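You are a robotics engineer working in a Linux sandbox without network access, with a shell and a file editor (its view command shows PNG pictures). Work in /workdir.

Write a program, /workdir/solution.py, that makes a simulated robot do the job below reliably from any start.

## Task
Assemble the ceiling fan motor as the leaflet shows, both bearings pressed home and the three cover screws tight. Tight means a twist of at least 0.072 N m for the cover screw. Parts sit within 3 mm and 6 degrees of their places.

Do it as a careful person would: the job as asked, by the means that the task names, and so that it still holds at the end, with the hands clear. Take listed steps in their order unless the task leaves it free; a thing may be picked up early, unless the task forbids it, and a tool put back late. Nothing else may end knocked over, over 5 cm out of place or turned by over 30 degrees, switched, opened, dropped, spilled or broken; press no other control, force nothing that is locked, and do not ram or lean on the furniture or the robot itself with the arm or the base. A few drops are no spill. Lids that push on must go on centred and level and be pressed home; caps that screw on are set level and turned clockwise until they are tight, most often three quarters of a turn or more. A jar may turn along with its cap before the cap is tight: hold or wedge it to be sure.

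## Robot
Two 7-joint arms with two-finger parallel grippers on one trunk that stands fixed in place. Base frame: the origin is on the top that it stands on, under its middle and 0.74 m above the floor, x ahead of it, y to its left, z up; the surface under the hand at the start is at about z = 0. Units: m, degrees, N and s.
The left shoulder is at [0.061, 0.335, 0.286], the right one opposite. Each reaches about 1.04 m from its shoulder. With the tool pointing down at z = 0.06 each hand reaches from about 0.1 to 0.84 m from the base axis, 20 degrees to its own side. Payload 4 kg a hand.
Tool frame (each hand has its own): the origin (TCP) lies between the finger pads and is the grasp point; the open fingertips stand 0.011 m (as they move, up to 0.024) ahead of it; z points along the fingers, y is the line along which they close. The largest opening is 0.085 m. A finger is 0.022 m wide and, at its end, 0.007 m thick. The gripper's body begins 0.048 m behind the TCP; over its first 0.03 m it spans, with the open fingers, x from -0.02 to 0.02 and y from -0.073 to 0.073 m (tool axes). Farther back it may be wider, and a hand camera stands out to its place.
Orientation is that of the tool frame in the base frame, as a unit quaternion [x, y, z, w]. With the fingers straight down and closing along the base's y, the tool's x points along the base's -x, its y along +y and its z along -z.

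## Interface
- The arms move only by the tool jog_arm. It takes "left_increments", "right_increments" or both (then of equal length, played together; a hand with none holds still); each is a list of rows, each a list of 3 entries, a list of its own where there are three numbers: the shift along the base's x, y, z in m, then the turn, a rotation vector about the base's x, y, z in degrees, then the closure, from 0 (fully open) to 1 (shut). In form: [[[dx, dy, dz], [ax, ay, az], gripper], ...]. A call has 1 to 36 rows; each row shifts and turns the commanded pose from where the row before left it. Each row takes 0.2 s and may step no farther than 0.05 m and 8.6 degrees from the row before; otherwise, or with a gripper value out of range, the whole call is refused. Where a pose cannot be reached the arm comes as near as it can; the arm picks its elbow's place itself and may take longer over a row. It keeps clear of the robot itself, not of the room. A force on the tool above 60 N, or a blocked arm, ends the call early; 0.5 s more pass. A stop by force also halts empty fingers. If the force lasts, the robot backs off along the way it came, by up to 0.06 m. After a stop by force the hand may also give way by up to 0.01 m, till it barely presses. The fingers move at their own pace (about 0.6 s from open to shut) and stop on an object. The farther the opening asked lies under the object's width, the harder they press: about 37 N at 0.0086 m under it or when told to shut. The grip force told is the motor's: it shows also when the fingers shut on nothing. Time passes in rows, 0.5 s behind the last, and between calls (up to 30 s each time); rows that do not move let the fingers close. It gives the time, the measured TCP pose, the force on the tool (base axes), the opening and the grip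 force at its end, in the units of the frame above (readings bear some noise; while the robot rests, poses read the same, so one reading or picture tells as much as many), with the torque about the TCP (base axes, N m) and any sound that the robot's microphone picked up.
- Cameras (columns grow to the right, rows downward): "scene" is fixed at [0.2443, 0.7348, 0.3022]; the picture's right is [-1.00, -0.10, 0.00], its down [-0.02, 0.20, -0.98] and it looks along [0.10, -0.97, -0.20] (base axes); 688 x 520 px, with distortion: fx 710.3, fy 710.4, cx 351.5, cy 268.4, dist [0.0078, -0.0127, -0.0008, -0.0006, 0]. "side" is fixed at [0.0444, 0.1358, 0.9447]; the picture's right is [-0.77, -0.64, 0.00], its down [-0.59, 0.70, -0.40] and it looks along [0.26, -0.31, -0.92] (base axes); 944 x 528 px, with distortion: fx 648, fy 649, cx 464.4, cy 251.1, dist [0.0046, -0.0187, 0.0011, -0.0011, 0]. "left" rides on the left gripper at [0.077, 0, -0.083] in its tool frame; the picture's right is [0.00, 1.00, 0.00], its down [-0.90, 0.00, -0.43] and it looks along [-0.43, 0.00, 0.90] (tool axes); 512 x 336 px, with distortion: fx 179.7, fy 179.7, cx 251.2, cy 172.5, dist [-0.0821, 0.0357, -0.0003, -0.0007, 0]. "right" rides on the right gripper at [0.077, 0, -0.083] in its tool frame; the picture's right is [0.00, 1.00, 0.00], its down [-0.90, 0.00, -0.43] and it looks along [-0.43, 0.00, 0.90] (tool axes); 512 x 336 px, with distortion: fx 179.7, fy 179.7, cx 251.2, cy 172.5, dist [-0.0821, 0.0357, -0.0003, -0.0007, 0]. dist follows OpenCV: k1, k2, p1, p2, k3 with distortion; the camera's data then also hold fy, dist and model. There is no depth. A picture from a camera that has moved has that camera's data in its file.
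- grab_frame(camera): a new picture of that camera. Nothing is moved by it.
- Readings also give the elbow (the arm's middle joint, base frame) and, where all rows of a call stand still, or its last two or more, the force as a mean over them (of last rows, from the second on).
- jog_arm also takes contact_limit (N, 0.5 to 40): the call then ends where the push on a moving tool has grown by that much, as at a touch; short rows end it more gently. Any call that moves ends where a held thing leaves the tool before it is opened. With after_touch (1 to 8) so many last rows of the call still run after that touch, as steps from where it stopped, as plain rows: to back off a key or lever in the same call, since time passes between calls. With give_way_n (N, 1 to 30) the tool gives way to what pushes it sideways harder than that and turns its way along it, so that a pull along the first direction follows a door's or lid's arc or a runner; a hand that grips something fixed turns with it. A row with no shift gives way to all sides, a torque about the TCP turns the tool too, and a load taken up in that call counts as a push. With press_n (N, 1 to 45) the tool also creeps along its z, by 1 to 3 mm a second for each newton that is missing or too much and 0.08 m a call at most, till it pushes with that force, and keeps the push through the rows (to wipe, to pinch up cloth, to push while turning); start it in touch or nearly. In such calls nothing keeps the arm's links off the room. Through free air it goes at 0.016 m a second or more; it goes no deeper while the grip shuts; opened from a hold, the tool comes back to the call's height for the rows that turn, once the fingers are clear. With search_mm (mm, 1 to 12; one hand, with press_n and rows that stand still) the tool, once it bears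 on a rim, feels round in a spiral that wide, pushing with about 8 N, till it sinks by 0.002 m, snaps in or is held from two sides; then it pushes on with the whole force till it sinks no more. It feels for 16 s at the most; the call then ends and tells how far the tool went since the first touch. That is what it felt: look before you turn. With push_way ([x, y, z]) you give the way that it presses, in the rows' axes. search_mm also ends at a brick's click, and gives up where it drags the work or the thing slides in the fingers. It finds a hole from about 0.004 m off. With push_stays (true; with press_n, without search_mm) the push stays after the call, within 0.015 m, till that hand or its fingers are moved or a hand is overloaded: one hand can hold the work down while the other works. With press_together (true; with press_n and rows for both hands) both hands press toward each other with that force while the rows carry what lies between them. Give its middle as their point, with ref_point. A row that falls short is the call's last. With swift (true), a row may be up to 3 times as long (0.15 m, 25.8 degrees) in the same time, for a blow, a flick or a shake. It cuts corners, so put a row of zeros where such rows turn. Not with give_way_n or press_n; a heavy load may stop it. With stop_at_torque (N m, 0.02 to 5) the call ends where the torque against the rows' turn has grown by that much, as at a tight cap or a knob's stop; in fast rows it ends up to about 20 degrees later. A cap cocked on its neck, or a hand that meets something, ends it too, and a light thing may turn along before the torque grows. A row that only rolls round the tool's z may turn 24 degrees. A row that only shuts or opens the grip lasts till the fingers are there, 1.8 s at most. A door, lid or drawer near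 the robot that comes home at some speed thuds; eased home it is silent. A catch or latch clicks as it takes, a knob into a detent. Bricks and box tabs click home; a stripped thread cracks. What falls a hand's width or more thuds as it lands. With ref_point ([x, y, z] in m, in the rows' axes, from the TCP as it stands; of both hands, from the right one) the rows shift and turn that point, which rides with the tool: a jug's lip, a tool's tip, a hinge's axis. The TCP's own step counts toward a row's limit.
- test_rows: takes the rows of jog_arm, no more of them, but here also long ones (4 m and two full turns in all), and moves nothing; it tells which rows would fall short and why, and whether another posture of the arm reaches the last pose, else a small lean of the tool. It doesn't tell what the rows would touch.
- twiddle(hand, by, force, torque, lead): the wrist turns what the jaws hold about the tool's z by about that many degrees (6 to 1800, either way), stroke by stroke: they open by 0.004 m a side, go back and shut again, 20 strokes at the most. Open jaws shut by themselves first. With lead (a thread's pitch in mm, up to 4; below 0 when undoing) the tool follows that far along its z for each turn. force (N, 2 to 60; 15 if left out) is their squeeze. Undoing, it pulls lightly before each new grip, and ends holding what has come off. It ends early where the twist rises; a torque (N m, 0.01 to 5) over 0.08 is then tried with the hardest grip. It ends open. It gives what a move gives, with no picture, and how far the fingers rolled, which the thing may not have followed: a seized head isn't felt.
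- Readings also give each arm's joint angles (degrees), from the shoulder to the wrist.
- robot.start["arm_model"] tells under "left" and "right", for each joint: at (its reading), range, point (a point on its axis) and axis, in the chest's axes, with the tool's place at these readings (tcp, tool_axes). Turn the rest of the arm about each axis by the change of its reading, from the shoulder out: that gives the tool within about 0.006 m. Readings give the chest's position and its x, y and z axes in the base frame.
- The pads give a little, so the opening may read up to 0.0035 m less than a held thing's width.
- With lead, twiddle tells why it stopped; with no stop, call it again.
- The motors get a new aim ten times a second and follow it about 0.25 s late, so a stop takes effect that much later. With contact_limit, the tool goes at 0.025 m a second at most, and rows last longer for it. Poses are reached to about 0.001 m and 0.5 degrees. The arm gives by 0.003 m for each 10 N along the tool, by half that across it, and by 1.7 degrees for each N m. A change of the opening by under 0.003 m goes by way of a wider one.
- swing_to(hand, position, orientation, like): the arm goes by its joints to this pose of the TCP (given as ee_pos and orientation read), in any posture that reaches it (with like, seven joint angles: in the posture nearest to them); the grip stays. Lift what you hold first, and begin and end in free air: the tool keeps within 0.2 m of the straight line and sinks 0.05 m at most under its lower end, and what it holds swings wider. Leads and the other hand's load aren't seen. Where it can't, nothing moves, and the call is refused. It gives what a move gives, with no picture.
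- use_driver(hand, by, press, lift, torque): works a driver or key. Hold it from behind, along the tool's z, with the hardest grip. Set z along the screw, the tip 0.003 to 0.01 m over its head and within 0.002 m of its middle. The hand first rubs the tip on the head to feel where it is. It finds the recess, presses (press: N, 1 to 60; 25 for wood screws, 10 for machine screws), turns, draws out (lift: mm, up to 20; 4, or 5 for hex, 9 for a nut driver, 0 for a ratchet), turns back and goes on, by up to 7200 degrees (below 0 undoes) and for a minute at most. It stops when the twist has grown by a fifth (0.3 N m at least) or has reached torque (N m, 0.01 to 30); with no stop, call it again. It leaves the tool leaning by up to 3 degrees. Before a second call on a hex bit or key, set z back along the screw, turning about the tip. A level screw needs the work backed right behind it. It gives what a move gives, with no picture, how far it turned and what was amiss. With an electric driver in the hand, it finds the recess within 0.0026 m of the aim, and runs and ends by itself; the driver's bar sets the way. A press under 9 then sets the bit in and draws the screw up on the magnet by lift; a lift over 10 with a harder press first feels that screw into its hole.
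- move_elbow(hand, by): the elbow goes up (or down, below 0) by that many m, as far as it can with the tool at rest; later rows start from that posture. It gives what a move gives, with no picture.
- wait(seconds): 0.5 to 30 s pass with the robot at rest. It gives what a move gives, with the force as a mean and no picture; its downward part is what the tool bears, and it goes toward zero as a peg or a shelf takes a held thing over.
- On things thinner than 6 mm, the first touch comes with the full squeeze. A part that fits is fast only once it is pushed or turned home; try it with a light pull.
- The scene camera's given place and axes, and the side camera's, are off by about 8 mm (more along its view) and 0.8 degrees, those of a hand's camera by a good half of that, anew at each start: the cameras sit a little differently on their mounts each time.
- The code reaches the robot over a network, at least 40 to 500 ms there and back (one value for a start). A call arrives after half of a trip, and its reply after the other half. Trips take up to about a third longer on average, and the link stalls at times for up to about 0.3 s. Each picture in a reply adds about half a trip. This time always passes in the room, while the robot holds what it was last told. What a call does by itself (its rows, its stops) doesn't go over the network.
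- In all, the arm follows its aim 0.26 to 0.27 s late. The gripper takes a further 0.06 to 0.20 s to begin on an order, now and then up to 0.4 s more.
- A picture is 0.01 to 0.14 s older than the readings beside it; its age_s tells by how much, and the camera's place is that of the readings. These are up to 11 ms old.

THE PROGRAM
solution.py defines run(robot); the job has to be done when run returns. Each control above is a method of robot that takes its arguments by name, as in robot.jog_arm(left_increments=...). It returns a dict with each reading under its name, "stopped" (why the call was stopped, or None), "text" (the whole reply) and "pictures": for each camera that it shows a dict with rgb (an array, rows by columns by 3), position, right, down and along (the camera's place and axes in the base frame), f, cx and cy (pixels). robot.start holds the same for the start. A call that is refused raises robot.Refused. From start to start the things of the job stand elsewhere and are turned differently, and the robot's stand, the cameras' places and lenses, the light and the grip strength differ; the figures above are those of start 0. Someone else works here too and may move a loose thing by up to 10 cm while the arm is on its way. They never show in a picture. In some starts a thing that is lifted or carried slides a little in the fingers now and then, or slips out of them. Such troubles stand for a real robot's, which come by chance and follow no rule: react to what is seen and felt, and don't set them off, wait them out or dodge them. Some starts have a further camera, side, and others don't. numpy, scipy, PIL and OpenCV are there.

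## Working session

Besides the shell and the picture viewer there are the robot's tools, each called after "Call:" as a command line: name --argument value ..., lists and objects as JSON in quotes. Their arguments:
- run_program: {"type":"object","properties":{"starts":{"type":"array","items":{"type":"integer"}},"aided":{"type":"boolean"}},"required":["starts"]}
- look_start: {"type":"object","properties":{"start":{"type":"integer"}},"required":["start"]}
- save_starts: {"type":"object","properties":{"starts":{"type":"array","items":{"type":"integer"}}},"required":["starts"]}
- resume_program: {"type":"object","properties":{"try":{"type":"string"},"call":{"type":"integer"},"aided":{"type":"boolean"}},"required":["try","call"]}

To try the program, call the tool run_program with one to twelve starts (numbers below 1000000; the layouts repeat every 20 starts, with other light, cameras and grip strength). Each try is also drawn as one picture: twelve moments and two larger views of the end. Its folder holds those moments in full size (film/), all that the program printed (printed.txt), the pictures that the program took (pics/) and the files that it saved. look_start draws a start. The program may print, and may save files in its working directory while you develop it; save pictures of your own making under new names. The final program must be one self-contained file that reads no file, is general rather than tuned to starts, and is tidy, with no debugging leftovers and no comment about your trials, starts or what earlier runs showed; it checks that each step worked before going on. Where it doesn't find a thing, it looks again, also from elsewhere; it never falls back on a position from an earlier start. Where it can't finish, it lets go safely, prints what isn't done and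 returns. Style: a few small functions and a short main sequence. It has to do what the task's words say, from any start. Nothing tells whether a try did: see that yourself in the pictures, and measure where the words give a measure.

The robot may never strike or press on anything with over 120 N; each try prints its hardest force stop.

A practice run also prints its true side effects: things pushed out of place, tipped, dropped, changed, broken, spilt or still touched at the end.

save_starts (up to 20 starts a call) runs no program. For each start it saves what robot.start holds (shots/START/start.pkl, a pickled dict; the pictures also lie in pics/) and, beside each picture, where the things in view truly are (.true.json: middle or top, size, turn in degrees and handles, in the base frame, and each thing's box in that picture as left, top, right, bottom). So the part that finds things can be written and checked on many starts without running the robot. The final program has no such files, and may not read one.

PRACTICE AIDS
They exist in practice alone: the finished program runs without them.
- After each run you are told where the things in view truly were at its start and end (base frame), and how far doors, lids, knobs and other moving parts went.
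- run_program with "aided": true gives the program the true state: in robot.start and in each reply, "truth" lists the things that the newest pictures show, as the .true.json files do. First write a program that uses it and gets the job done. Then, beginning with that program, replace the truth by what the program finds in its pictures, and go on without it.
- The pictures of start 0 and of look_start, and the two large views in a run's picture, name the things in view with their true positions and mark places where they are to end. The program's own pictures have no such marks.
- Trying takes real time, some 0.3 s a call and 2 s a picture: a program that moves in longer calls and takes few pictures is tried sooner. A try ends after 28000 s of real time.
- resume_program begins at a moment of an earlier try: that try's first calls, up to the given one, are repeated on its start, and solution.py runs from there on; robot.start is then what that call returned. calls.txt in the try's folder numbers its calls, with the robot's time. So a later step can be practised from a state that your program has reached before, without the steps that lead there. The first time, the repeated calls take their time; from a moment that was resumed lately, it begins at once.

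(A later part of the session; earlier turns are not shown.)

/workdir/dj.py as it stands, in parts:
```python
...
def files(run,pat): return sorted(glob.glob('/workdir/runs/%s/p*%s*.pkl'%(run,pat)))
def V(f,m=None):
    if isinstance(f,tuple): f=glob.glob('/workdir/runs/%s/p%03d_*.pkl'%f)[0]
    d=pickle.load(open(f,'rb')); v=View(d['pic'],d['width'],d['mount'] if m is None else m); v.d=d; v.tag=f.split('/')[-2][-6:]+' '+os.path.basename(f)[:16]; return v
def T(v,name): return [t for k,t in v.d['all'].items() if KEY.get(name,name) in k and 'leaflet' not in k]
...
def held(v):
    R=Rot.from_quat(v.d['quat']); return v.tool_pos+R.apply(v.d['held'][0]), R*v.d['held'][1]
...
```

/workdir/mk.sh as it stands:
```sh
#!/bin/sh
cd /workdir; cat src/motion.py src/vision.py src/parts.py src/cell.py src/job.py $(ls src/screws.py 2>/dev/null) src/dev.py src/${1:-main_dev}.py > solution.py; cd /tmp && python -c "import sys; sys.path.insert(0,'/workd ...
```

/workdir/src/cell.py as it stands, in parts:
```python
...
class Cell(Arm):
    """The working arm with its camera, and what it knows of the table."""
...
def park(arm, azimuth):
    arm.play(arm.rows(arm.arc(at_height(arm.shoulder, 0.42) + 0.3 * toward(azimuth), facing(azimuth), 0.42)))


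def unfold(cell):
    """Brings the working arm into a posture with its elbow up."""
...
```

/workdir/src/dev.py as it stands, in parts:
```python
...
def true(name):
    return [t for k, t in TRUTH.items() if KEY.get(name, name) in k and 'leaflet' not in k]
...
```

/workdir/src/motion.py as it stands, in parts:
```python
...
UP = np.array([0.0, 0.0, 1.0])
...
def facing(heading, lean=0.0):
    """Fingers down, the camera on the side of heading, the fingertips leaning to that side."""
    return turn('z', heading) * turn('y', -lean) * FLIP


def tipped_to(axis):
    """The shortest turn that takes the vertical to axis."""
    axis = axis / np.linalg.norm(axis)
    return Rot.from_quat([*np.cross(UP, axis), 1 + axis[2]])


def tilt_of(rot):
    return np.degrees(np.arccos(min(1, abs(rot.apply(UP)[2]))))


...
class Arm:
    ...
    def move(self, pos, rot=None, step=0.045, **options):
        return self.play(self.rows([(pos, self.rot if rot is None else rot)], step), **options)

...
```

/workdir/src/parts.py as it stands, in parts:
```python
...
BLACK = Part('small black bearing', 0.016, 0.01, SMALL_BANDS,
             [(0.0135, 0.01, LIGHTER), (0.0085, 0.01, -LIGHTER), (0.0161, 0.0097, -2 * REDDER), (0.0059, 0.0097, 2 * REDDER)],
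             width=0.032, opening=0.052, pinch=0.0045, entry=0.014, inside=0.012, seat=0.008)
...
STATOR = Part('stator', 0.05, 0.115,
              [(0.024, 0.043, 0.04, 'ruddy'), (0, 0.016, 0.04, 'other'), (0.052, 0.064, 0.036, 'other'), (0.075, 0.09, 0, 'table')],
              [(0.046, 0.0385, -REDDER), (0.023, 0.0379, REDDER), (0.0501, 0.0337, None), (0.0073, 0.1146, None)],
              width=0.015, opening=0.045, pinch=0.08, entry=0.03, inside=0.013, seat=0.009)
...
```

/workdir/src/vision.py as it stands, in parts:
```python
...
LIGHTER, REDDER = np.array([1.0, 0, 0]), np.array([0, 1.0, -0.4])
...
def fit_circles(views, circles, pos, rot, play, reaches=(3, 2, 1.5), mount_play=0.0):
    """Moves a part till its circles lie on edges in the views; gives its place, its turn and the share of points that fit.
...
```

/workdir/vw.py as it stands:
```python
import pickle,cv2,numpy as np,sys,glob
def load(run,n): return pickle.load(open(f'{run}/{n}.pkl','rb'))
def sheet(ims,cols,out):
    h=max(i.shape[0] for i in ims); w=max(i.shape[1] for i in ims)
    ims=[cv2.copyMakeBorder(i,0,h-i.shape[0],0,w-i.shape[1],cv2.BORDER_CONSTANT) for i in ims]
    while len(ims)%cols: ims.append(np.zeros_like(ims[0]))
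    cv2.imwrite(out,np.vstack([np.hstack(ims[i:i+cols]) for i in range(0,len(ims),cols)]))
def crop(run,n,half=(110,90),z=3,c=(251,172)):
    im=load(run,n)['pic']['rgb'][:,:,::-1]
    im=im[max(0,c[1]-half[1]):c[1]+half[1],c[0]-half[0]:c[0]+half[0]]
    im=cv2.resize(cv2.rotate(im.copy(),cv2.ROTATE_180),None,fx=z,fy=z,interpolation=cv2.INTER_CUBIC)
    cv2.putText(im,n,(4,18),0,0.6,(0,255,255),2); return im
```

View /workdir/v/a.png

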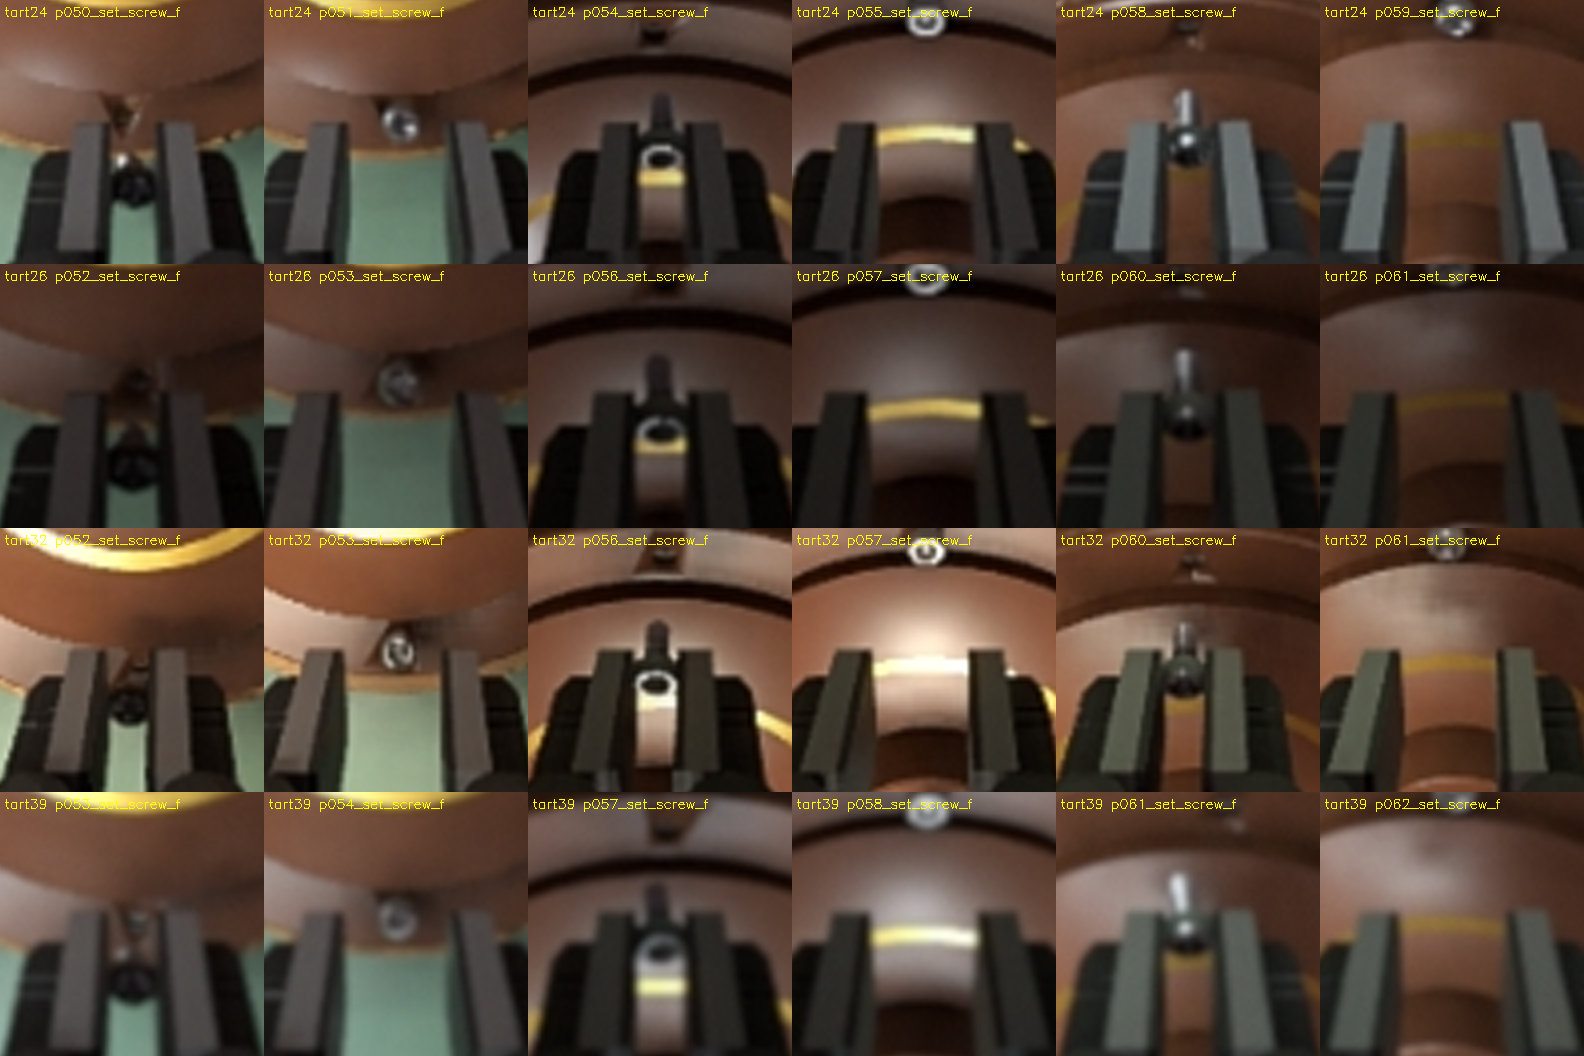

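```bash
cd /workdir; for s in 24 26 37 0; do echo "== $s"; awk '/fit_red_bearing done/{f=1} /fit_upper_cover done/{f=0} f' runs/015_start$s/log.txt | grep "view_shaft shaft\|look_in_hand upper\|aim miss\|sunk\|search\|insert" | cut -c1-330; done; for s in 26 23 38 32; do echo "== $s"; awk '/fit_upper_cover done/{f=1} /fit_screws done/{f=0} f' runs/015_start$s/log.txt | grep "aim miss\|sunk\|search\|insert\|set_screw err" | cut -c1-290 | grep -B2 -A3 search; done
```

```text
== 24
 389.6 view_shaft shaft off [-1.   0.8 -0. ] holes 59.9 true [-90.0]
 406.9 look_in_hand upper cover held [-0.2  0.3 50.2] [ 0.004 -0.004 -1.   ] w 0.0426 err [-0.8  0.2 -0. ] tilt 0.2/0
 411.7 look_in_hand upper cover held [-0.2  0.3 50.2] [ 0.003 -0.001 -1.   ] w 0.0426 err [-0.7 -0.  -0.2] tilt 0.1/0
 417.6 aim miss [ 0.2  1.1 -0. ]
 426.9    sunk: foot [ 0.3594 -0.079   0.0427] F [-0.1, -1.8, -3.7] T [-0.04, -0.02, 0.0]
 426.9 #315 rest/insert/put_in press_=10 search=4 [0.358, -0.0823, 0.0872] F [0.9, 0.0, -2.8] w 0.0423 row 3: it sank and bears again, or is held from two sides {'the right tool went since the first touch': [-0.0014, -0.0035, 0.0001]}
 437.7    sunk: foot [ 0.3589 -0.0816  0.0366] F [0.5, 0.2, -2.2] T [0.07, 0.01, 0.01]
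 437.7 insert upper cover foot-target [-0.1 -2.6] z 0.0366
== 26
 509.7 view_shaft shaft off [ 0.8  1.4 -0. ] holes 104.7 true [-45.0]
 535.1 look_in_hand upper cover held [-0.8 -0.6 49.5] [ 0.009  0.03  -1.   ] w 0.0423 err [0.3 0.5 0.5] tilt 1.3/1
 541.0 look_in_hand upper cover held [-0.6 -0.1 52.4] [ 0.006  0.004 -1.   ] w 0.0422 err [-0.   0.1  1. ] tilt 1.3/1
 548.9 aim miss [ 0.3 -0.5 -0.2]
 558.9    sunk: foot [ 0.5247 -0.295   0.0431] F [-0.9, 0.1, -2.4] T [0.01, 0.03, 0.03]
 558.9 #336 rest/insert/put_in press_=10 search=4 [0.521, -0.2949, 0.0889] F [0.2, -0.1, -3.0] w 0.0422 row 3: it sank and bears again, or is held from two sides {'the right tool went since the first touch': [-0.0041, -0.0004, -0.0006]}
 568.4    sunk: foot [ 0.5214 -0.2954  0.0368] F [0.9, -0.5, -2.7] T [-0.04, 0.03, 0.01]
 568.4 insert upper cover foot-target [-3.7 -1.5] z 0.0368
== 37
 473.0 view_shaft shaft off [-0.2  0.8 -0. ] holes 105.1 true [-45.0]
 497.2 look_in_hand upper cover held [-0.3  0.2 49.8] [-0. -0. -1.] w 0.0418 err [-0.4 -0.4  0.4] tilt 0.0/0
 502.8 look_in_hand upper cover held [-0.2  0.1 49.9] [-0.002  0.003 -1.   ] w 0.0418 err [-0.4 -0.1  0.6] tilt 0.1/0
 510.1 aim miss [-1.1 -0.5 -0.1]
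 520.2    sunk: foot [ 0.5236 -0.2972  0.043 ] F [-0.1, -1.3, -3.6] T [0.01, -0.02, 0.0]
 520.2 #315 rest/insert/put_in press_=10 search=4 [0.5233, -0.2985, 0.0871] F [1.7, 0.7, 3.6] w 0.0418  {'the right tool went since the first touch': [-0.0007, -0.0019, 0.0003]}
 539.7    sunk: foot [ 0.5232 -0.2985  0.0371] F [3.0, 0.3, -2.3] T [0.02, -0.02, 0.02]
 539.7 insert upper cover foot-target [-1.2 -2.6] z 0.0371
== 0
 395.1 view_shaft shaft off [-0.8  0.7 -0. ] holes 59.8 true [-90.0]
 414.7 look_in_hand upper cover held [ 0.8 -0.3 48.8] [ 0.005  0.013 -1.   ] w 0.0429 err [0.1 0.9 0.8] tilt 0.5/0
 419.4 look_in_hand upper cover held [ 0.7 -0.2 48.8] [ 0.005  0.012 -1.   ] w 0.0429 err [0.3 0.5 0.7] tilt 0.2/0
 425.3 aim miss [-0.4  0.4  0.4]
 435.6    sunk: foot [ 0.3588 -0.0782  0.0368] F [-0.6, 0.3, -2.7] T [-0.05, -0.02, -0.02]
 435.6 insert upper cover foot-target [0.8 0. ] z 0.0368
== 26
 734.1 aim miss [ 0.1 -0.3  0.2]
 735.9    sunk: foot [ 0.5044 -0.222   0.0424] F [-0.3, 0.8, 1.4] T [-0.01, -0.03, -0.02]
 735.9 #445 rest/insert/set_screw press_=10 search=4 [0.4997, -0.2215, 0.0714] F [-1.9, -2.4, 5.2] w 0.0087  {'the right tool went since the first touch': [-0.0043, -0.0002, -0.0066]}
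 754.9    sunk: foot [ 0.5006 -0.2235  0.0359] F [0.1, -2.3, 0.6] T [-0.08, -0.01, 0.01]
 754.9 insert screw foot-target [-4.  -1.2] z 0.0359
 759.7 set_screw err [3.6 2.8 0. ] tilt 0.0/0
== 23
 569.6 aim miss [-0.2 -0.7 -0.2]
 571.3    sunk: foot [ 0.5036 -0.2247  0.0423] F [-0.4, -0.7, 0.5] T [0.0, 0.01, 0.0]
 571.3 #440 rest/insert/set_screw press_=10 search=4 [0.5021, -0.2201, 0.0711] F [-0.2, -0.3, 0.8] w 0.0089 row 3: it sank and bears again, or is held from two sides {'the right tool went since the first touch': [-0.0014, 0.0031, -0.0068]}
 578.9    sunk: foot [ 0.5031 -0.2226  0.0354] F [0.3, -0.2, -0.4] T [0.02, -0.01, -0.03]
 578.9 insert screw foot-target [-0.5  1.9] z 0.0354
 583.0 set_screw err [ 0.6 -0.5  0. ] tilt 0.0/0
== 38
 624.9 aim miss [ 0.2 -0.1  0.7]
 626.7    sunk: foot [ 0.2858 -0.1295  0.042 ] F [-0.3, 0.3, -0.9] T [-0.04, -0.02, 0.0]
 626.7 #352 rest/insert/set_screw press_=10 search=4 [0.2856, -0.1298, 0.0725] F [1.2, 0.8, 1.5] w 0.0087 row 3: it sank and bears again, or is held from two sides {'the right tool went since the first touch': [-0.0003, -0.001, -0.0008]}
 638.7    sunk: foot [ 0.2857 -0.1292  0.0362] F [2.1, 0.7, 1.1] T [0.02, -0.03, 0.0]
 638.7 insert screw foot-target [-0.7 -0.4] z 0.0362
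 643.9 set_screw err [-0.6  1.1  0. ] tilt 0.0/0
 686.0 aim miss [-0.4  0.2  0.3]
 687.8    sunk: foot [ 0.3984 -0.1916  0.0419] F [-0.7, -0.4, 0.9] T [0.01, 0.0, 0.0]
 687.8 #386 rest/insert/set_screw press_=10 search=4 [0.4027, -0.197, 0.0717] F [-0.2, 0.3, 1.3] w 0.0092 row 3: it sank and bears again, or is held from two sides {'the right tool went since the first touch': [0.0021, -0.0027, -0.0051]}
 694.2    sunk: foot [ 0.4004 -0.194   0.037 ] F [0.0, 0.5, 0.2] T [-0.03, 0.0, 0.02]
 694.2 insert screw foot-target [ 1.6 -1.9] z 0.0370
 699.4 set_screw err [-0.1  1.8  0. ] tilt 0.0/0
== 32
 490.7 aim miss [-0.   0.2 -0.2]
 492.3    sunk: foot [ 0.2869 -0.0799  0.0424] F [-0.3, 0.5, 0.5] T [-0.03, 0.02, -0.02]
 492.3 #369 rest/insert/set_screw press_=10 search=4 [0.2832, -0.0812, 0.073] F [0.3, 5.5, 6.1] w 0.0088  {'the right tool went since the first touch': [-0.0015, -0.001, -0.006]}
 510.7    sunk: foot [ 0.2861 -0.0808  0.036 ] F [0.6, 0.4, 0.5] T [0.01, 0.03, -0.03]
 510.7 insert screw foot-target [-0.3 -1.4] z 0.0360
 514.7 set_screw err [0.3 1.5 0. ] tilt 0.0/0
```

```bash
cd /workdir; for f in runs/014_*/log.txt runs/015_*/log.txt; do grep -B2 -A3 "search=4" $f | grep -A5 -B2 "put_in press" | awk -v f=$(basename $(dirname $f)) '/aim miss/{a=$0; sub(/.*miss/,"",a)} /sunk/{if(!s){z=$0; sub(/.*foot/,"",z); sub(/ T .*/,"",z)} else {z2=$0; sub(/.*foot/,"",z2); sub(/ F .*/,"",z2); print f, z, "went", w, "->", z2; s=0}} /search=4/{w=$0; sub(/.*touch.: /,"",w); s=1}'; done
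```

```text
015_start0  [ 0.3591 -0.0781  0.0229] F [0.4, -0.1, -7.0] went [-0.0005, -0.0004, -0.0001]} ->  [ 0.3585 -0.0788  0.0082]
015_start0  [ 0.3596 -0.0776  0.1219] F [0.2, -0.3, 0.3] went [-0.0023, -0.003, 0.0003]} ->  [ 0.358  -0.0803  0.0784]
015_start24  [ 0.3594 -0.079   0.0427] F [-0.1, -1.8, -3.7] went [-0.0014, -0.0035, 0.0001]} ->  [ 0.3589 -0.0816  0.0366]
015_start26  [ 0.5231 -0.2964  0.0202] F [1.1, -1.3, -6.3] went [0.0004, 0.0006, -0.0003]} ->  [ 0.5237 -0.2955  0.006 ]
015_start26  [ 0.5247 -0.295   0.0431] F [-0.9, 0.1, -2.4] went [-0.0041, -0.0004, -0.0006]} ->  [ 0.5214 -0.2954  0.0368]
015_start37  [ 0.5236 -0.2966  0.0123] F [-0.3, -0.1, 0.5] went [-0.0008, -0.0024, -0.0001]} ->  [ 0.5233 -0.2985  0.0101]
015_start37  [ 0.5249 -0.2964  0.016 ] F [0.0, -1.1, -6.2] went [0.0004, -0.0005, -0.0003]} ->  [ 0.5256 -0.2965  0.0085]
015_start37  [ 0.5236 -0.2972  0.043 ] F [-0.1, -1.3, -3.6] went [-0.0007, -0.0019, 0.0003]} ->  [ 0.5232 -0.2985  0.0371]
015_start38  [ 0.3604 -0.1293  0.016 ] F [0.0, 0.5, -8.0] went [-0.0001, -0.0003, -0.0002]} ->  [ 0.3614 -0.1285  0.0086]
015_start39  [ 0.3581 -0.08    0.0198] F [-0.5, -0.8, -6.7] went [-0.0008, 0.0031, -0.0083]} ->  [ 0.3609 -0.0785  0.0065]
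```

```bash
cd /workdir; cat > t17.py <<'EOF'
from dj import *
rng=np.random.default_rng(0)
def inhand(v,part,circles,d=np.zeros(3),sw=None):
    p,r=held(v); x,y,z=v.tool_rot.as_matrix().T; pivot=v.tool_pos+z*0.021
    lever=p+d-pivot
    play = [np.r_[way * size, 0, 0, 0] for way, size in ((x, 0.0015), (y, 0.0004), (z, 0.0007))]
    play += [np.r_[np.cross(way, lever), way] * np.radians(size) for way, size in ((y, 0.7 if part.small else 2), (x, 0.5))]
    P,R,q=fit_circles([v],circles,pivot+lever,r,play,(6,4,3,2,1.5)[part.small:])
    t=T(v,part.name)[0]; return q,1000*(P+R.apply(UP)*part.height/2-t['centre'])
variants={'now':BLACK.circles,'two':BLACK.circles[:2],'none':BLACK.circles[:2]+[(0.0161,0.0097,None),(0.0059,0.0097,None)],
 'mix':BLACK.circles[:2]+[(0.0161,0.0097,-2*REDDER+0.7*LIGHTER),(0.0059,0.0097,2*REDDER-0.7*LIGHTER)]}
for f in sorted(glob.glob('runs/015_*/p*look_in_hand*black*.pkl')):
    v=V(f); x=v.tool_rot.apply([1,0,0])
    print(v.tag[:12],'put' if 'put_in' in f else 'pik','lum %3d'%np.median(v.tones[:200,:,0]),' | '.join('%.2f %s bad %.2f'%(q,np.round(e,1),max([qq for qq,ee in [inhand(v,BLACK,c,x*s) for s in (-0.008,0.008)] if np.linalg.norm(ee)>3] or [0])) for k,c in variants.items() for q,e in [inhand(v,BLACK,c)]))
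EOF
python t17.py
```

```text
start0 p017_ pik lum 163 0.50 [0.1 1.3 0.3] bad 0.09 | 0.47 [-0.1  1.8  0.1] bad 0.14 | 0.48 [-0.   1.  -0.1] bad 0.14 | 0.40 [0.2 1.4 0.3] bad 0.09
start0 p018_ put lum 147 0.36 [ 0.7  0.4 -0. ] bad 0.17 | 0.42 [ 0.6  0.3 -0.3] bad 0.24 | 0.54 [ 0.4  0.2 -0.4] bad 0.18 | 0.41 [0.8 0.5 0. ] bad 0.14
tart22 p017_ pik lum 105 0.51 [ 0.8 -1.  -0.2] bad 0.10 | 0.44 [ 1.2 -0.6 -0.1] bad 0.18 | 0.48 [ 0.8 -1.  -0.2] bad 0.14 | 0.47 [ 1.  -0.9 -0. ] bad 0.20
tart22 p018_ put lum  89 0.23 [ 0.1 -0.1  0.3] bad 0.17 | 0.49 [-1.3 -0.3  0.5] bad 0.24 | 0.35 [-1.3 -0.2  0.7] bad 0.19 | 0.28 [ 1.  -0.1  0.5] bad 0.17
tart22 p021_ pik lum 102 0.52 [1.9 0.3 0.2] bad 0.11 | 0.45 [2.1 0.4 0.2] bad 0.17 | 0.42 [ 1.8 -0.1  0.1] bad 0.15 | 0.42 [2.  0.  0.3] bad 0.10
tart22 p022_ put lum  92 0.21 [ 1.4 -0.5  0.2] bad 0.16 | 0.40 [ 0.7 -0.7 -0.1] bad 0.25 | 0.32 [ 2.  -0.4  0.3] bad 0.18 | 0.31 [ 2.  -0.4  0.3] bad 0.17
tart22 p025_ pik lum 110 0.52 [ 1.2 -0.1 -0.4] bad 0.11 | 0.43 [ 1.9  0.  -0.1] bad 0.19 | 0.45 [ 1.2 -0.1 -0.3] bad 0.17 | 0.39 [ 1.5 -0.1 -0.2] bad 0.13
tart22 p026_ put lum  79 0.23 [ 0.3 -0.7 -0.1] bad 0.14 | 0.38 [-0.1 -0.6 -0.3] bad 0.23 | 0.30 [ 0.4 -0.7 -0.1] bad 0.18 | 0.27 [ 1.2 -0.4 -0.1] bad 0.14
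tart23 p017_ pik lum  86 0.66 [-0.4  0.1  0.7] bad 0.18 | 1.00 [-0.7  0.2  0.5] bad 0.32 | 0.62 [-1.3  0.4 -0.2] bad 0.25 | 0.54 [-0.7  0.2  0.5] bad 0.17
tart23 p018_ put lum  71 0.52 [-0.8  0.4  1. ] bad 0.16 | 1.00 [-0.8  0.4  0.9] bad 0.30 | 0.66 [-1.2  0.4  0.4] bad 0.31 | 0.52 [-0.8  0.4  1. ] bad 0.20
tart24 p018_ pik lum 143 0.41 [-0.1  0.5  0.1] bad 0.16 | 0.38 [-0.1  1.7  0.5] bad 0.29 | 0.29 [-0.3  1.1  0.1] bad 0.18 | 0.30 [-0.4  1.2  0.3] bad 0.18
tart24 p019_ put lum 129 0.33 [ 0.6  0.5 -0.5] bad 0.15 | 0.56 [ 0.6  0.5 -0.5] bad 0.28 | 0.60 [ 0.4  0.2 -0.6] bad 0.23 | 0.49 [ 0.5  0.4 -0.4] bad 0.17
tart26 p017_ pik lum 101 0.63 [ 0.3 -0.3 -0.5] bad 0.12 | 0.60 [ 0.3 -0.2 -0.2] bad 0.19 | 0.48 [ 0.3 -0.1 -0.4] bad 0.18 | 0.54 [ 0.2 -0.2 -0.5] bad 0.15
tart26 p020_ pik lum  79 0.73 [-0.1  0.3  0.6] bad 0.13 | 1.00 [-0.2  0.3  0.6] bad 0.23 | 0.66 [-0.4  0.3  0.3] bad 0.26 | 0.51 [-0.2  0.3  0.5] bad 0.17
tart26 p021_ put lum  62 0.52 [1.1 0.  1.6] bad 0.17 | 1.00 [1.1 0.1 1.6] bad 0.33 | 0.65 [1.  0.  1.5] bad 0.27 | 0.52 [1.1 0.  1.6] bad 0.20
tart27 p021_ pik lum 123 0.49 [1.3 0.3 0.3] bad 0.13 | 0.43 [1.7 1.1 0.6] bad 0.23 | 0.53 [1.2 0.2 0.2] bad 0.22 | 0.36 [1.4 0.7 0.3] bad 0.15
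tart27 p022_ put lum 109 0.32 [ 1.2  0.9 -0.3] bad 0.10 | 0.57 [ 1.7  0.6 -0.4] bad 0.19 | 0.47 [ 1.6  0.3 -0.4] bad 0.15 | 0.29 [ 1.3  0.9 -0.2] bad 0.10
tart30 p018_ pik lum 144 0.36 [ 0.5  0.5 -0. ] bad 0.13 | 0.30 [0.1 1.2 0.1] bad 0.25 | 0.33 [ 0.5  0.4 -0.3] bad 0.17 | 0.27 [0.6 0.6 0. ] bad 0.15
tart30 p019_ put lum 115 0.27 [ 0.6 -0.1 -0.2] bad 0.15 | 0.45 [ 0.5  0.  -0.2] bad 0.25 | 0.47 [ 0.5 -0.3 -0.1] bad 0.21 | 0.40 [ 0.6 -0.2 -0.1] bad 0.16
tart32 p020_ pik lum 169 0.67 [ 0.7  1.2 -0.7] bad 0.14 | 0.55 [ 1.2  1.4 -0.4] bad 0.22 | 0.51 [ 1.1  1.3 -0.3] bad 0.19 | 0.57 [ 1.1  1.3 -0.3] bad 0.15
tart32 p021_ put lum 161 0.39 [ 0.8  1.1 -0.7] bad 0.17 | 0.64 [ 0.8  1.1 -0.7] bad 0.25 | 0.57 [ 0.6  0.9 -0.8] bad 0.23 | 0.51 [ 0.8  1.1 -0.6] bad 0.19
tart34 p017_ pik lum  84 0.81 [-0.4 -1.4  0.5] bad 0.15 | 1.00 [-0.5 -1.4  0.4] bad 0.34 | 0.63 [-0.7 -1.4  0.2] bad 0.27 | 0.55 [-0.5 -1.4  0.5] bad 0.19
tart34 p018_ put lum  80 0.50 [-0.4 -0.9  0.4] bad 0.19 | 1.00 [-0.4 -0.9  0.4] bad 0.38 | 0.65 [-0.6 -0.9  0.2] bad 0.30 | 0.50 [-0.4 -0.9  0.4] bad 0.19
tart37 p017_ pik lum 108 0.81 [ 0.2 -0.2 -0.3] bad 0.16 | 0.78 [-0.2 -0.1 -0.4] bad 0.18 | 0.55 [-0.3 -0.  -0.4] bad 0.29 | 0.61 [ 0.1 -0.2 -0.4] bad 0.19
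tart37 p018_ put lum 106 0.50 [-0.3 -0.   0.5] bad 0.14 | 0.97 [-0.3 -0.   0.5] bad 0.21 | 0.66 [-0.5 -0.   0.3] bad 0.22 | 0.51 [-0.3 -0.   0.5] bad 0.21
tart38 p017_ pik lum  75 0.74 [-0.3  0.7 -0.2] bad 0.19 | 0.97 [-0.3  0.7 -0.1] bad 0.37 | 0.60 [-0.5  0.8 -0.5] bad 0.26 | 0.63 [-0.2  0.5  0.2] bad 0.20
tart38 p018_ put lum 142 0.32 [-0.3  0.1 -0. ] bad 0.18 | 0.51 [-0.2  0.1 -0. ] bad 0.33 | 0.53 [-0.4 -0.1 -0.2] bad 0.23 | 0.49 [-0.2  0.   0. ] bad 0.21
tart39 p017_ pik lum 129 0.38 [-0.2 -0.4 -0.2] bad 0.12 | 0.36 [-2.3 -0.9  0.2] bad 0.16 | 0.31 [ 0.  -0.5 -0. ] bad 0.12 | 0.36 [-0.1 -0.6 -0.2] bad 0.22
tart39 p018_ put lum 144 0.24 [0.6 1.  0.5] bad 0.15 | 0.39 [0.8 0.9 0.5] bad 0.29 | 0.34 [0.6 0.9 0.4] bad 0.17 | 0.31 [0.6 0.9 0.4] bad 0.16
tart39 p021_ pik lum 120 0.41 [-0.1  0.5  0.1] bad 0.10 | 0.36 [0.6 0.8 0.3] bad 0.34 | 0.37 [0.  0.4 0.2] bad 0.14 | 0.36 [0.  0.4 0.1] bad 0.18
tart39 p022_ put lum 158 0.25 [1.  1.1 0.5] bad 0.16 | 0.40 [1.  1.1 0.4] bad 0.28 | 0.39 [0.8 0.7 0.5] bad 0.21 | 0.35 [0.8 0.8 0.5] bad 0.16
```

```bash
cd /workdir; cat > t18.py <<'EOF'
from dj import *
def inhand(v,part,swing,sy=2,reaches=(6,4,3,2,1.5)):
    p,r=held(v); x,y,z=v.tool_rot.as_matrix().T; pivot=v.tool_pos+z*0.021
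    lever=swing.apply(p-pivot)
    play = [np.r_[way * size, 0, 0, 0] for way, size in ((x, 0.0015), (y, 0.0004), (z, 0.0007))]
    play += [np.r_[np.cross(way, lever), way] * np.radians(size) for way, size in ((y, sy), (x, 0.5))]
    P,R,q=fit_circles([v],part.circles,pivot+lever,swing*r,play,reaches)
    t=T(v,part.name)[0]; return q,1000*(P+R.apply(UP)*part.height/2-t['centre']),tilt_of(R),t['tilt']
for f in sorted(glob.glob('runs/015_*/p*look_in_hand_pick*stator*.pkl')):
    v=V(f); x,y,z=v.tool_rot.as_matrix().T; p,r=held(v)
    full_=(tipped_to(UP - y * y[2]) * tipped_to(r.apply(UP)).inv()).as_rotvec()
    print(v.tag[:12],'lum %3d'%np.median(v.tones[:200,:,0]),'sw %.0f'%np.degrees(np.linalg.norm(full_)),' | '.join('%.2f %s %.0f/%d'%(q,np.round(e,1),a,b) for k in (0,0.5,0.75,1) for q,e,a,b in [inhand(v,STATOR,Rot.from_rotvec(k*full_))]))
v=V(('015_start34',23)); print(T(v,'rotor'), v.width, held(v)[0], v.tool_pos)
for s in (34,26,39,0):
  for f in files('015_start%d'%s,'look_in_hand*fit_ring'):
    v=V(f); print(v.tag,T(v,'rotor')[0]['tilt'],v.width, v.d['held'][0])
EOF
python t18.py; grep -h "right_grip_force\|grip" runs/015_start34/printed.txt | head -3
```

```text
start0 p031_ lum  94 sw 0 0.43 [ 0.4  0.8 -0.7] 1/0 | 0.42 [ 0.4  0.8 -0.6] 1/0 | 0.42 [ 0.4  0.8 -0.6] 1/0 | 0.43 [ 0.4  0.8 -0.6] 1/0
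tart23 p031_ lum  68 sw 19 0.06 [ 2.2 -4.4 19.5] 16/5 | 0.14 [-0.3 -1.1 18.1] 6/5 | 0.12 [ 0.7 -1.8 16.9] 2/5 | 0.16 [ 1.3 -2.1 17.1] 2/5
tart23 p036_ lum  73 sw 0 0.33 [-1.1 -0.1  0.4] 1/0 | 0.34 [-1.1 -0.   0.4] 1/0 | 0.33 [-1.1 -0.   0.3] 1/0 | 0.34 [-1.1 -0.   0.4] 1/0
tart24 p032_ lum  78 sw 18 0.12 [-5.2  7.8  1.4] 20/2 | 0.12 [-1.7  3.  -1.9] 11/2 | 0.25 [-0.4  0.  -1.4] 2/2 | 0.33 [-1.1  0.5 -0.6] 4/2
tart26 p034_ lum  60 sw 18 0.10 [-11.2   5.9   0.8] 19/5 | 0.14 [-4.9  3.2 -1.1] 9/5 | 0.27 [-0.5  0.7 -1.8] 6/5 | 0.28 [-0.6  0.7 -1.9] 6/5
tart27 p035_ lum 107 sw 1 0.38 [-0.   0.2  0.3] 1/0 | 0.38 [-0.   0.2  0.3] 1/0 | 0.38 [0.  0.2 0.3] 1/0 | 0.39 [0.  0.2 0.3] 1/0
tart30 p032_ lum  83 sw 18 0.14 [-0.5  1.9 -0.6] 16/3 | 0.17 [-0.7  5.  -0.7] 8/3 | 0.32 [-0.5  0.1 -1. ] 2/3 | 0.30 [-0.6  0.4 -1.2] 2/3
tart32 p034_ lum 101 sw 18 0.07 [10.3  4.5  0.9] 21/3 | 0.42 [ 0.6  0.5 -3.3] 2/3 | 0.53 [ 1.   0.9 -1.1] 3/3 | 0.57 [ 1.1  1.  -0.7] 3/3
tart37 p031_ lum 108 sw 1 0.36 [-0.7  0.2  0.7] 2/0 | 0.37 [-0.7  0.1  0.8] 1/0 | 0.37 [-0.7  0.1  0.7] 2/0 | 0.37 [-0.7  0.1  0.8] 1/0
tart38 p031_ lum  94 sw 0 0.46 [-0.8  0.2  0.1] 2/0 | 0.46 [-0.8  0.2  0.1] 2/0 | 0.46 [-0.8  0.2  0.1] 2/0 | 0.45 [-0.8  0.2  0.1] 2/0
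tart39 p035_ lum  97 sw 15 0.13 [ 3.   3.8 -1.2] 12/4 | 0.38 [-0.3  0.5 -0.8] 4/4 | 0.38 [-0.3  0.5 -0.7] 4/4 | 0.28 [ 0.8  1.6 -2.9] 3/4Traceback (most recent call last):
  File "/workdir/t18.py", line 13, in <module>
    v=V(('015_start34',23)); print(T(v,'rotor'), v.width, held(v)[0], v.tool_pos)
                                                 ^^^^^^^
AttributeError: 'View' object has no attribute 'width'
```

```bash
cd /workdir; cat > t18.py <<'EOF'
from dj import *
v=V(('015_start34',23)); print(T(v,'rotor'), v.opening, held(v)[0], v.tool_pos, tilt_of(v.tool_rot))
v=V(('015_start23',31)); print(T(v,'wound'), v.opening, held(v)[0], v.tool_pos, tilt_of(v.tool_rot))
for f in sorted(glob.glob('runs/015*/p*look_in_hand*fit_ring*')):
    v=V(f); t=T(v,'rotor')[0]; print(v.tag[:12],t['tilt'],v.opening, np.round(1000*v.d['held'][0],1), np.round(1000*v.tool_rot.inv().apply(t['centre']-v.tool_pos),1), 'hand tilt %.0f'%tilt_of(v.tool_rot))
EOF
python t18.py
```

```text
[{'name': 'rotor ring', 'centre': [0.509, -0.628, 0.023], 'size': [0.128, 0.128, 0.018], 'yaw': 59.0, 'tilt': 13, 'foot_top_z': [-0.001, 0.047]}] 0.015 [ 0.5074 -0.6312  0.0284] [ 0.5357 -0.5815  0.0597] 0.38227215135630493
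[{'name': 'wound stator', 'centre': [0.697, -0.34, 0.065], 'size': [0.1, 0.1, 0.115], 'yaw': -123.0, 'tilt': 5, 'foot_top_z': [0.001, 0.129]}] 0.0147 [ 0.7132 -0.3619  0.0311] [ 0.6941 -0.3345  0.1322] 4.596169855520648
start0 p023_ 1 0.0138 [ -0.8 -57.6  30.1] [ -1.1 -56.3  22. ] hand tilt 0
start0 p024_ 1 0.0138 [ -0.1 -56.6  30.7] [ -0.8 -56.4  23.7] hand tilt 0
tart23 p023_ 1 0.0141 [  0.  -57.8  29.1] [ -0.2 -56.6  21.6] hand tilt 0
tart23 p024_ 1 0.0141 [ -1.3 -57.1  30.4] [ -0.  -56.8  21.5] hand tilt 1
tart24 p024_ 2 0.0145 [ -0.4 -56.6  30. ] [  1.2 -56.4  22.5] hand tilt 0
tart24 p025_ 1 0.0145 [  0.6 -56.2  31.2] [  1.1 -56.2  23.2] hand tilt 2
tart26 p026_ 1 0.0139 [ -0.5 -58.4  28.5] [  0.9 -56.3  19.8] hand tilt 0
tart26 p027_ 1 0.0139 [  0.1 -57.2  28.6] [  0.6 -57.3  19.8] hand tilt 0
tart27 p027_ 1 0.0142 [ -0.2 -56.8  28.1] [ -1.  -56.3  20.5] hand tilt 0
tart27 p028_ 2 0.0142 [ -0.5 -56.6  29.9] [ -1.8 -56.9  22.3] hand tilt 1
tart30 p024_ 1 0.014 [ 0.9 57.8 30.1] [ 0.9 56.5 22.4] hand tilt 0
tart30 p025_ 1 0.014 [ 0.9 57.  30.8] [ 1.6 57.3 22.1] hand tilt 1
tart32 p026_ 1 0.014 [ 1.2 56.7 31.5] [ 0.4 57.9 23.8] hand tilt 8
tart32 p027_ 1 0.0143 [ 2.3 56.6 31.9] [-0.8 56.6 24.8] hand tilt 8
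tart34 p023_ 13 0.015 [-0.  57.2 31.2] [-0.4 53.6 36.7] hand tilt 0
tart37 p023_ 1 0.014 [  0.1 -57.1  29.3] [  1.4 -56.4  21.1] hand tilt 0
tart37 p024_ 1 0.014 [ -0.1 -56.9  30.1] [  1.1 -56.6  21.1] hand tilt 1
tart38 p023_ 0 0.0138 [  0.9 -56.9  28.1] [  0.3 -57.1  19.3] hand tilt 0
tart38 p024_ 1 0.0138 [  0.2 -57.   27.7] [  0.6 -56.9  19.2] hand tilt 1
tart39 p027_ 1 0.014 [ 2.5 57.5 31.7] [ 1.1 58.2 22.8] hand tilt 15
tart39 p028_ 1 0.014 [ 3.6 57.  30.7] [ 1.4 57.9 23.1] hand tilt 14
```

```bash
cd /workdir; python - <<'EOF'
from dj import *
v=V(('015_start23',31))
for k,t in v.d['all'].items(): print(k,t)
EOF
ls shots | head -30; ls start0/pics; ls pics | head
```

```text
rotor ring {'name': 'rotor ring', 'centre': [0.523, -0.297, 0.036], 'size': [0.128, 0.128, 0.018], 'yaw': 89.0, 'tilt': 0, 'foot_top_z': [0.027, 0.045]}
wound stator {'name': 'wound stator', 'centre': [0.697, -0.34, 0.065], 'size': [0.1, 0.1, 0.115], 'yaw': -123.0, 'tilt': 5, 'foot_top_z': [0.001, 0.129]}
upper motor cover {'name': 'upper motor cover', 'centre': [0.375, -0.161, 0.021], 'size': [0.165, 0.168, 0.042], 'yaw': 57.0, 'tilt': 0, 'foot_top_z': [0.0, 0.042]}
grey dust seal {'name': 'grey dust seal', 'centre': [0.591, -0.449, 0.005], 'size': [0.032, 0.032, 0.01], 'yaw': -77.0, 'tilt': 0, 'foot_top_z': [0.0, 0.01]}
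small black bearing {'name': 'small black bearing', 'centre': [0.524, -0.297, 0.013], 'size': [0.032, 0.032, 0.01], 'yaw': 116.0, 'tilt': 0, 'foot_top_z': [0.008, 0.018]}
large red bearing {'name': 'large red bearing', 'centre': [0.439, -0.487, 0.006], 'size': [0.035, 0.035, 0.011], 'yaw': -173.0, 'tilt': 0, 'foot_top_z': [0.0, 0.011]}
stator leaflet {'name': 'stator leaflet', 'centre': [0.257, 0.356, 0.133], 'size': [0.42, 0.193, 0.265], 'yaw': -45.0, 'tilt': 0, 'foot_top_z': [0.0, 0.265]}
lower motor cover {'name': 'lower motor cover', 'centre': [0.524, -0.297, 0.018], 'size': [0.165, 0.168, 0.036], 'yaw': -45.0, 'tilt': 0, 'foot_top_z': [0.0, 0.036]}
yellow screwdriver {'name': 'yellow screwdriver', 'centre': [0.66, -0.228, 0.083], 'size': [0.026, 0.026, 0.157], 'yaw': -45.0, 'tilt': 2, 'foot_top_z': [0.004, 0.161]}
ceiling fan motor leaflet {'name': 'ceiling fan motor leaflet', 'centre': [0.708, -0.094, 0.133], 'size': [0.42, 0.193, 0.265], 'yaw': -45.0, 'tilt': 0, 'foot_top_z': [0.0, 0.265]}
stator block {'name': 'stator block', 'centre': [0.752, -0.395, 0.008], 'size': [0.08, 0.08, 0.016], 'yaw': -39.0, 'tilt': 0, 'foot_top_z': [0.0, 0.017]}
yellow sleeve {'name': 'yellow sleeve', 'centre': [0.219, -0.049, 0.03], 'size': [0.007, 0.007, 0.032], 'yaw': -45.0, 'tilt': 0, 'foot_top_z': [0.014, 0.046]}
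black sleeve {'name': 'black sleeve', 'centre': [0.191, -0.021, 0.03], 'size': [0.007, 0.007, 0.032], 'yaw': -45.0, 'tilt': 0, 'foot_top_z': [0.014, 0.046]}
red sleeve {'name': 'red sleeve', 'centre': [0.163, 0.007, 0.03], 'size': [0.007, 0.007, 0.032], 'yaw': -45.0, 'tilt': 0, 'foot_top_z': [0.014, 0.046]}
sleeve rack {'name': 'sleeve rack', 'centre': [0.177, -0.007, 0.014], 'size': [0.16, 0.044, 0.028], 'yaw': -45.0, 'tilt': 0, 'foot_top_z': [0.0, 0.028]}
blue sleeve {'name': 'blue sleeve', 'centre': [0.134, 0.035, 0.03], 'size': [0.007, 0.007, 0.032], 'yaw': -45.0, 'tilt': 0, 'foot_top_z': [0.014, 0.046]}
shielded bearing {'name': 'shielded bearing', 'centre': [0.24, 0.099, 0.005], 'size': [0.032, 0.032, 0.01], 'yaw': -45.0, 'tilt': 0, 'foot_top_z': [0.0, 0.01]}
large stator {'name': 'large stator', 'centre': [0.064, 0.163, 0.061], 'size': [0.125, 0.125, 0.108], 'yaw': -45.0, 'tilt': 0, 'foot_top_z': [0.007, 0.115]}
cover screw6 {'name': 'cover screw', 'centre': [0.594, -0.162, 0.041], 'size': [0.009, 0.009, 0.016], 'yaw': -45.0, 'tilt': 0, 'foot_top_z': [0.033, 0.049]}
cover screw7 {'name': 'cover screw', 'centre': [0.615, -0.184, 0.041], 'size': [0.009, 0.009, 0.016], 'yaw': -45.0, 'tilt': 0, 'foot_top_z': [0.033, 0.049]}
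cover screw8 {'name': 'cover screw', 'centre': [0.636, -0.205, 0.041], 'size': [0.009, 0.009, 0.016], 'yaw': -45.0, 'tilt': 0, 'foot_top_z': [0.033, 0.049]}
0
1
10
11
12
13
14
15
16
17
18
19
2
3
4
5
6
7
8
9
000_left.json
000_left.png
000_right.json
000_right.png
000_scene.json
000_scene.png
000_side.json
000_side.png
```

View /workdir/start0/pics/000_side.png

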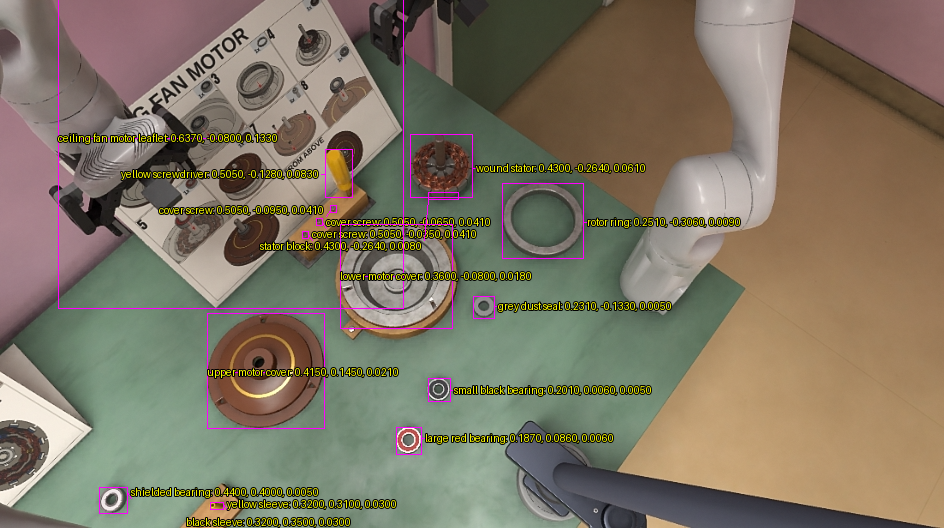

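```bash
cd /workdir; python - <<'EOF'
import pickle,json,glob,numpy as np
np.set_printoptions(precision=3,suppress=True,linewidth=170)
for s in range(20):
    st=pickle.load(open('shots/%d/start.pkl'%s,'rb')); m=st['arm_model']['right']
    sh=np.add(m['point'][1],st['chest position']); tr={}
    for f in glob.glob('shots/%d/pics/*.true.json'%s):
        j=json.load(open(f)); j=j if isinstance(j,list) else j.get('things',j)
        for t in j: tr[t['name']]=t
    c=np.array(tr['lower motor cover']['centre']); 
    print(s,sh,c,'d %.3f'%np.hypot(*(c-sh)[:2]),'yaw',tr['lower motor cover']['yaw'], 'drv', tr.get('yellow screwdriver',{}).get('centre'))
print(m['range'], m['point'])
EOF
```

```text
0 [ 0.057 -0.334  0.286] [ 0.36  -0.08   0.018] d 0.396 yaw -90.0 drv [0.505, -0.128, 0.083]
1 [ 0.057 -0.334  0.286] [ 0.36  -0.08   0.018] d 0.396 yaw -90.0 drv [0.505, -0.128, 0.083]
2 [ 0.062 -0.335  0.286] [ 0.36  -0.38   0.018] d 0.302 yaw -90.0 drv [0.505, -0.428, 0.083]
3 [ 0.062 -0.335  0.286] [ 0.523 -0.297  0.018] d 0.463 yaw -45.0 drv [0.66, -0.228, 0.083]
4 [ 0.056 -0.334  0.286] [ 0.36  -0.08   0.018] d 0.396 yaw -90.0 drv [0.505, -0.128, 0.083]
5 [ 0.064 -0.327  0.286] [ 0.36  -0.08   0.018] d 0.385 yaw -90.0 drv [0.505, -0.128, 0.083]
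6 [ 0.057 -0.335  0.286] [ 0.523 -0.297  0.018] d 0.467 yaw -45.0 drv [0.66, -0.228, 0.083]
7 [ 0.059 -0.335  0.286] [ 0.36  -0.38   0.018] d 0.304 yaw -90.0 drv [0.505, -0.428, 0.083]
8 [ 0.058 -0.335  0.286] [ 0.36  -0.38   0.018] d 0.305 yaw -90.0 drv [0.505, -0.428, 0.083]
9 [ 0.06  -0.335  0.286] [ 0.523 -0.297  0.018] d 0.464 yaw -45.0 drv [0.66, -0.228, 0.083]
10 [ 0.057 -0.335  0.286] [ 0.36  -0.08   0.018] d 0.396 yaw -90.0 drv [0.505, -0.128, 0.083]
11 [ 0.065 -0.328  0.286] [ 0.36  -0.08   0.018] d 0.385 yaw -90.0 drv [0.505, -0.128, 0.083]
12 [ 0.056 -0.334  0.286] [ 0.36  -0.08   0.018] d 0.396 yaw -90.0 drv [0.505, -0.128, 0.083]
13 [ 0.059 -0.336  0.286] [ 0.36  -0.08   0.018] d 0.395 yaw -90.0 drv [0.505, -0.128, 0.083]
14 [ 0.058 -0.335  0.286] [ 0.523 -0.297  0.018] d 0.467 yaw -45.0 drv [0.66, -0.228, 0.083]
15 [ 0.063 -0.334  0.286] [ 0.36  -0.08   0.018] d 0.391 yaw -90.0 drv [0.505, -0.128, 0.083]
16 [ 0.063 -0.334  0.286] [ 0.36  -0.08   0.018] d 0.391 yaw -90.0 drv [0.505, -0.128, 0.083]
17 [ 0.061 -0.335  0.286] [ 0.523 -0.297  0.018] d 0.463 yaw -45.0 drv None
18 [ 0.064 -0.334  0.286] [ 0.36  -0.13   0.018] d 0.360 yaw -90.0 drv [0.505, -0.178, 0.083]
19 [ 0.056 -0.334  0.286] [ 0.36  -0.08   0.018] d 0.396 yaw -90.0 drv [0.505, -0.128, 0.083]
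[[-175.0, 175.0], [-126.0, 126.0], [-175.0, 175.0], [2.0, 145.0], [-175.0, 175.0], [-117.0, 117.0], [-175.0, 175.0]] [[0.06, -0.33, -0.1283], [0.0563, -0.3339, 0.0], [0.1297, -0.4139, 0.1803], [0.2044, -0.4849, 0.3638], [0.37, -0.3584, 0.3691], [0.4557, -0.2962, 0.3701], [0.4558, -0.296, 0.2026]]
```

```bash
cd /workdir; cat > src/main_reach.py <<'EOF'


def run(robot):
    cell = CELL[0] = Cell(robot)
    park(Arm(robot, 'left'), -20)
    unfold(cell)
    def go(p, h=0, lean=0):
        s = cell.move(np.array(p), facing(h, lean))
        print(p, h, 'miss', np.round(1000 * (cell.pos - p), 1), 'tilt %.1f' % tilt_of(cell.rot), cell.reading['right_joint angles'], cell.reading['right_elbow'], s or '', 't', cell.reading['t'])
    for p, h in (([0.505, -0.428, 0.3], 0), ([0.2855, -0.38, 0.3], 0), ([0.2855, -0.38, 0.19], 0), ([0.2855, -0.38, 0.19], 120), ([0.2855, -0.38, 0.19], 0), ([0.2855, -0.38, 0.19], -140), ([0.2855, -0.38, 0.19], 0),
                 ([0.2855, -0.37, 0.19], 0), ([0.2855, -0.39, 0.19], 0), ([0.2855, -0.38, 0.3], 0), ([0.397, -0.445, 0.3], 0), ([0.397, -0.445, 0.19], 0), ([0.397, -0.445, 0.3], 0), ([0.2855, -0.38, 0.3], 0), ([0.397, -0.315, 0.3], 0), ([0.505, -0.428, 0.3], 0)):
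        go(p, h)
EOF
./mk.sh main_reach
```

```text
1109 /workdir/solution.py
```

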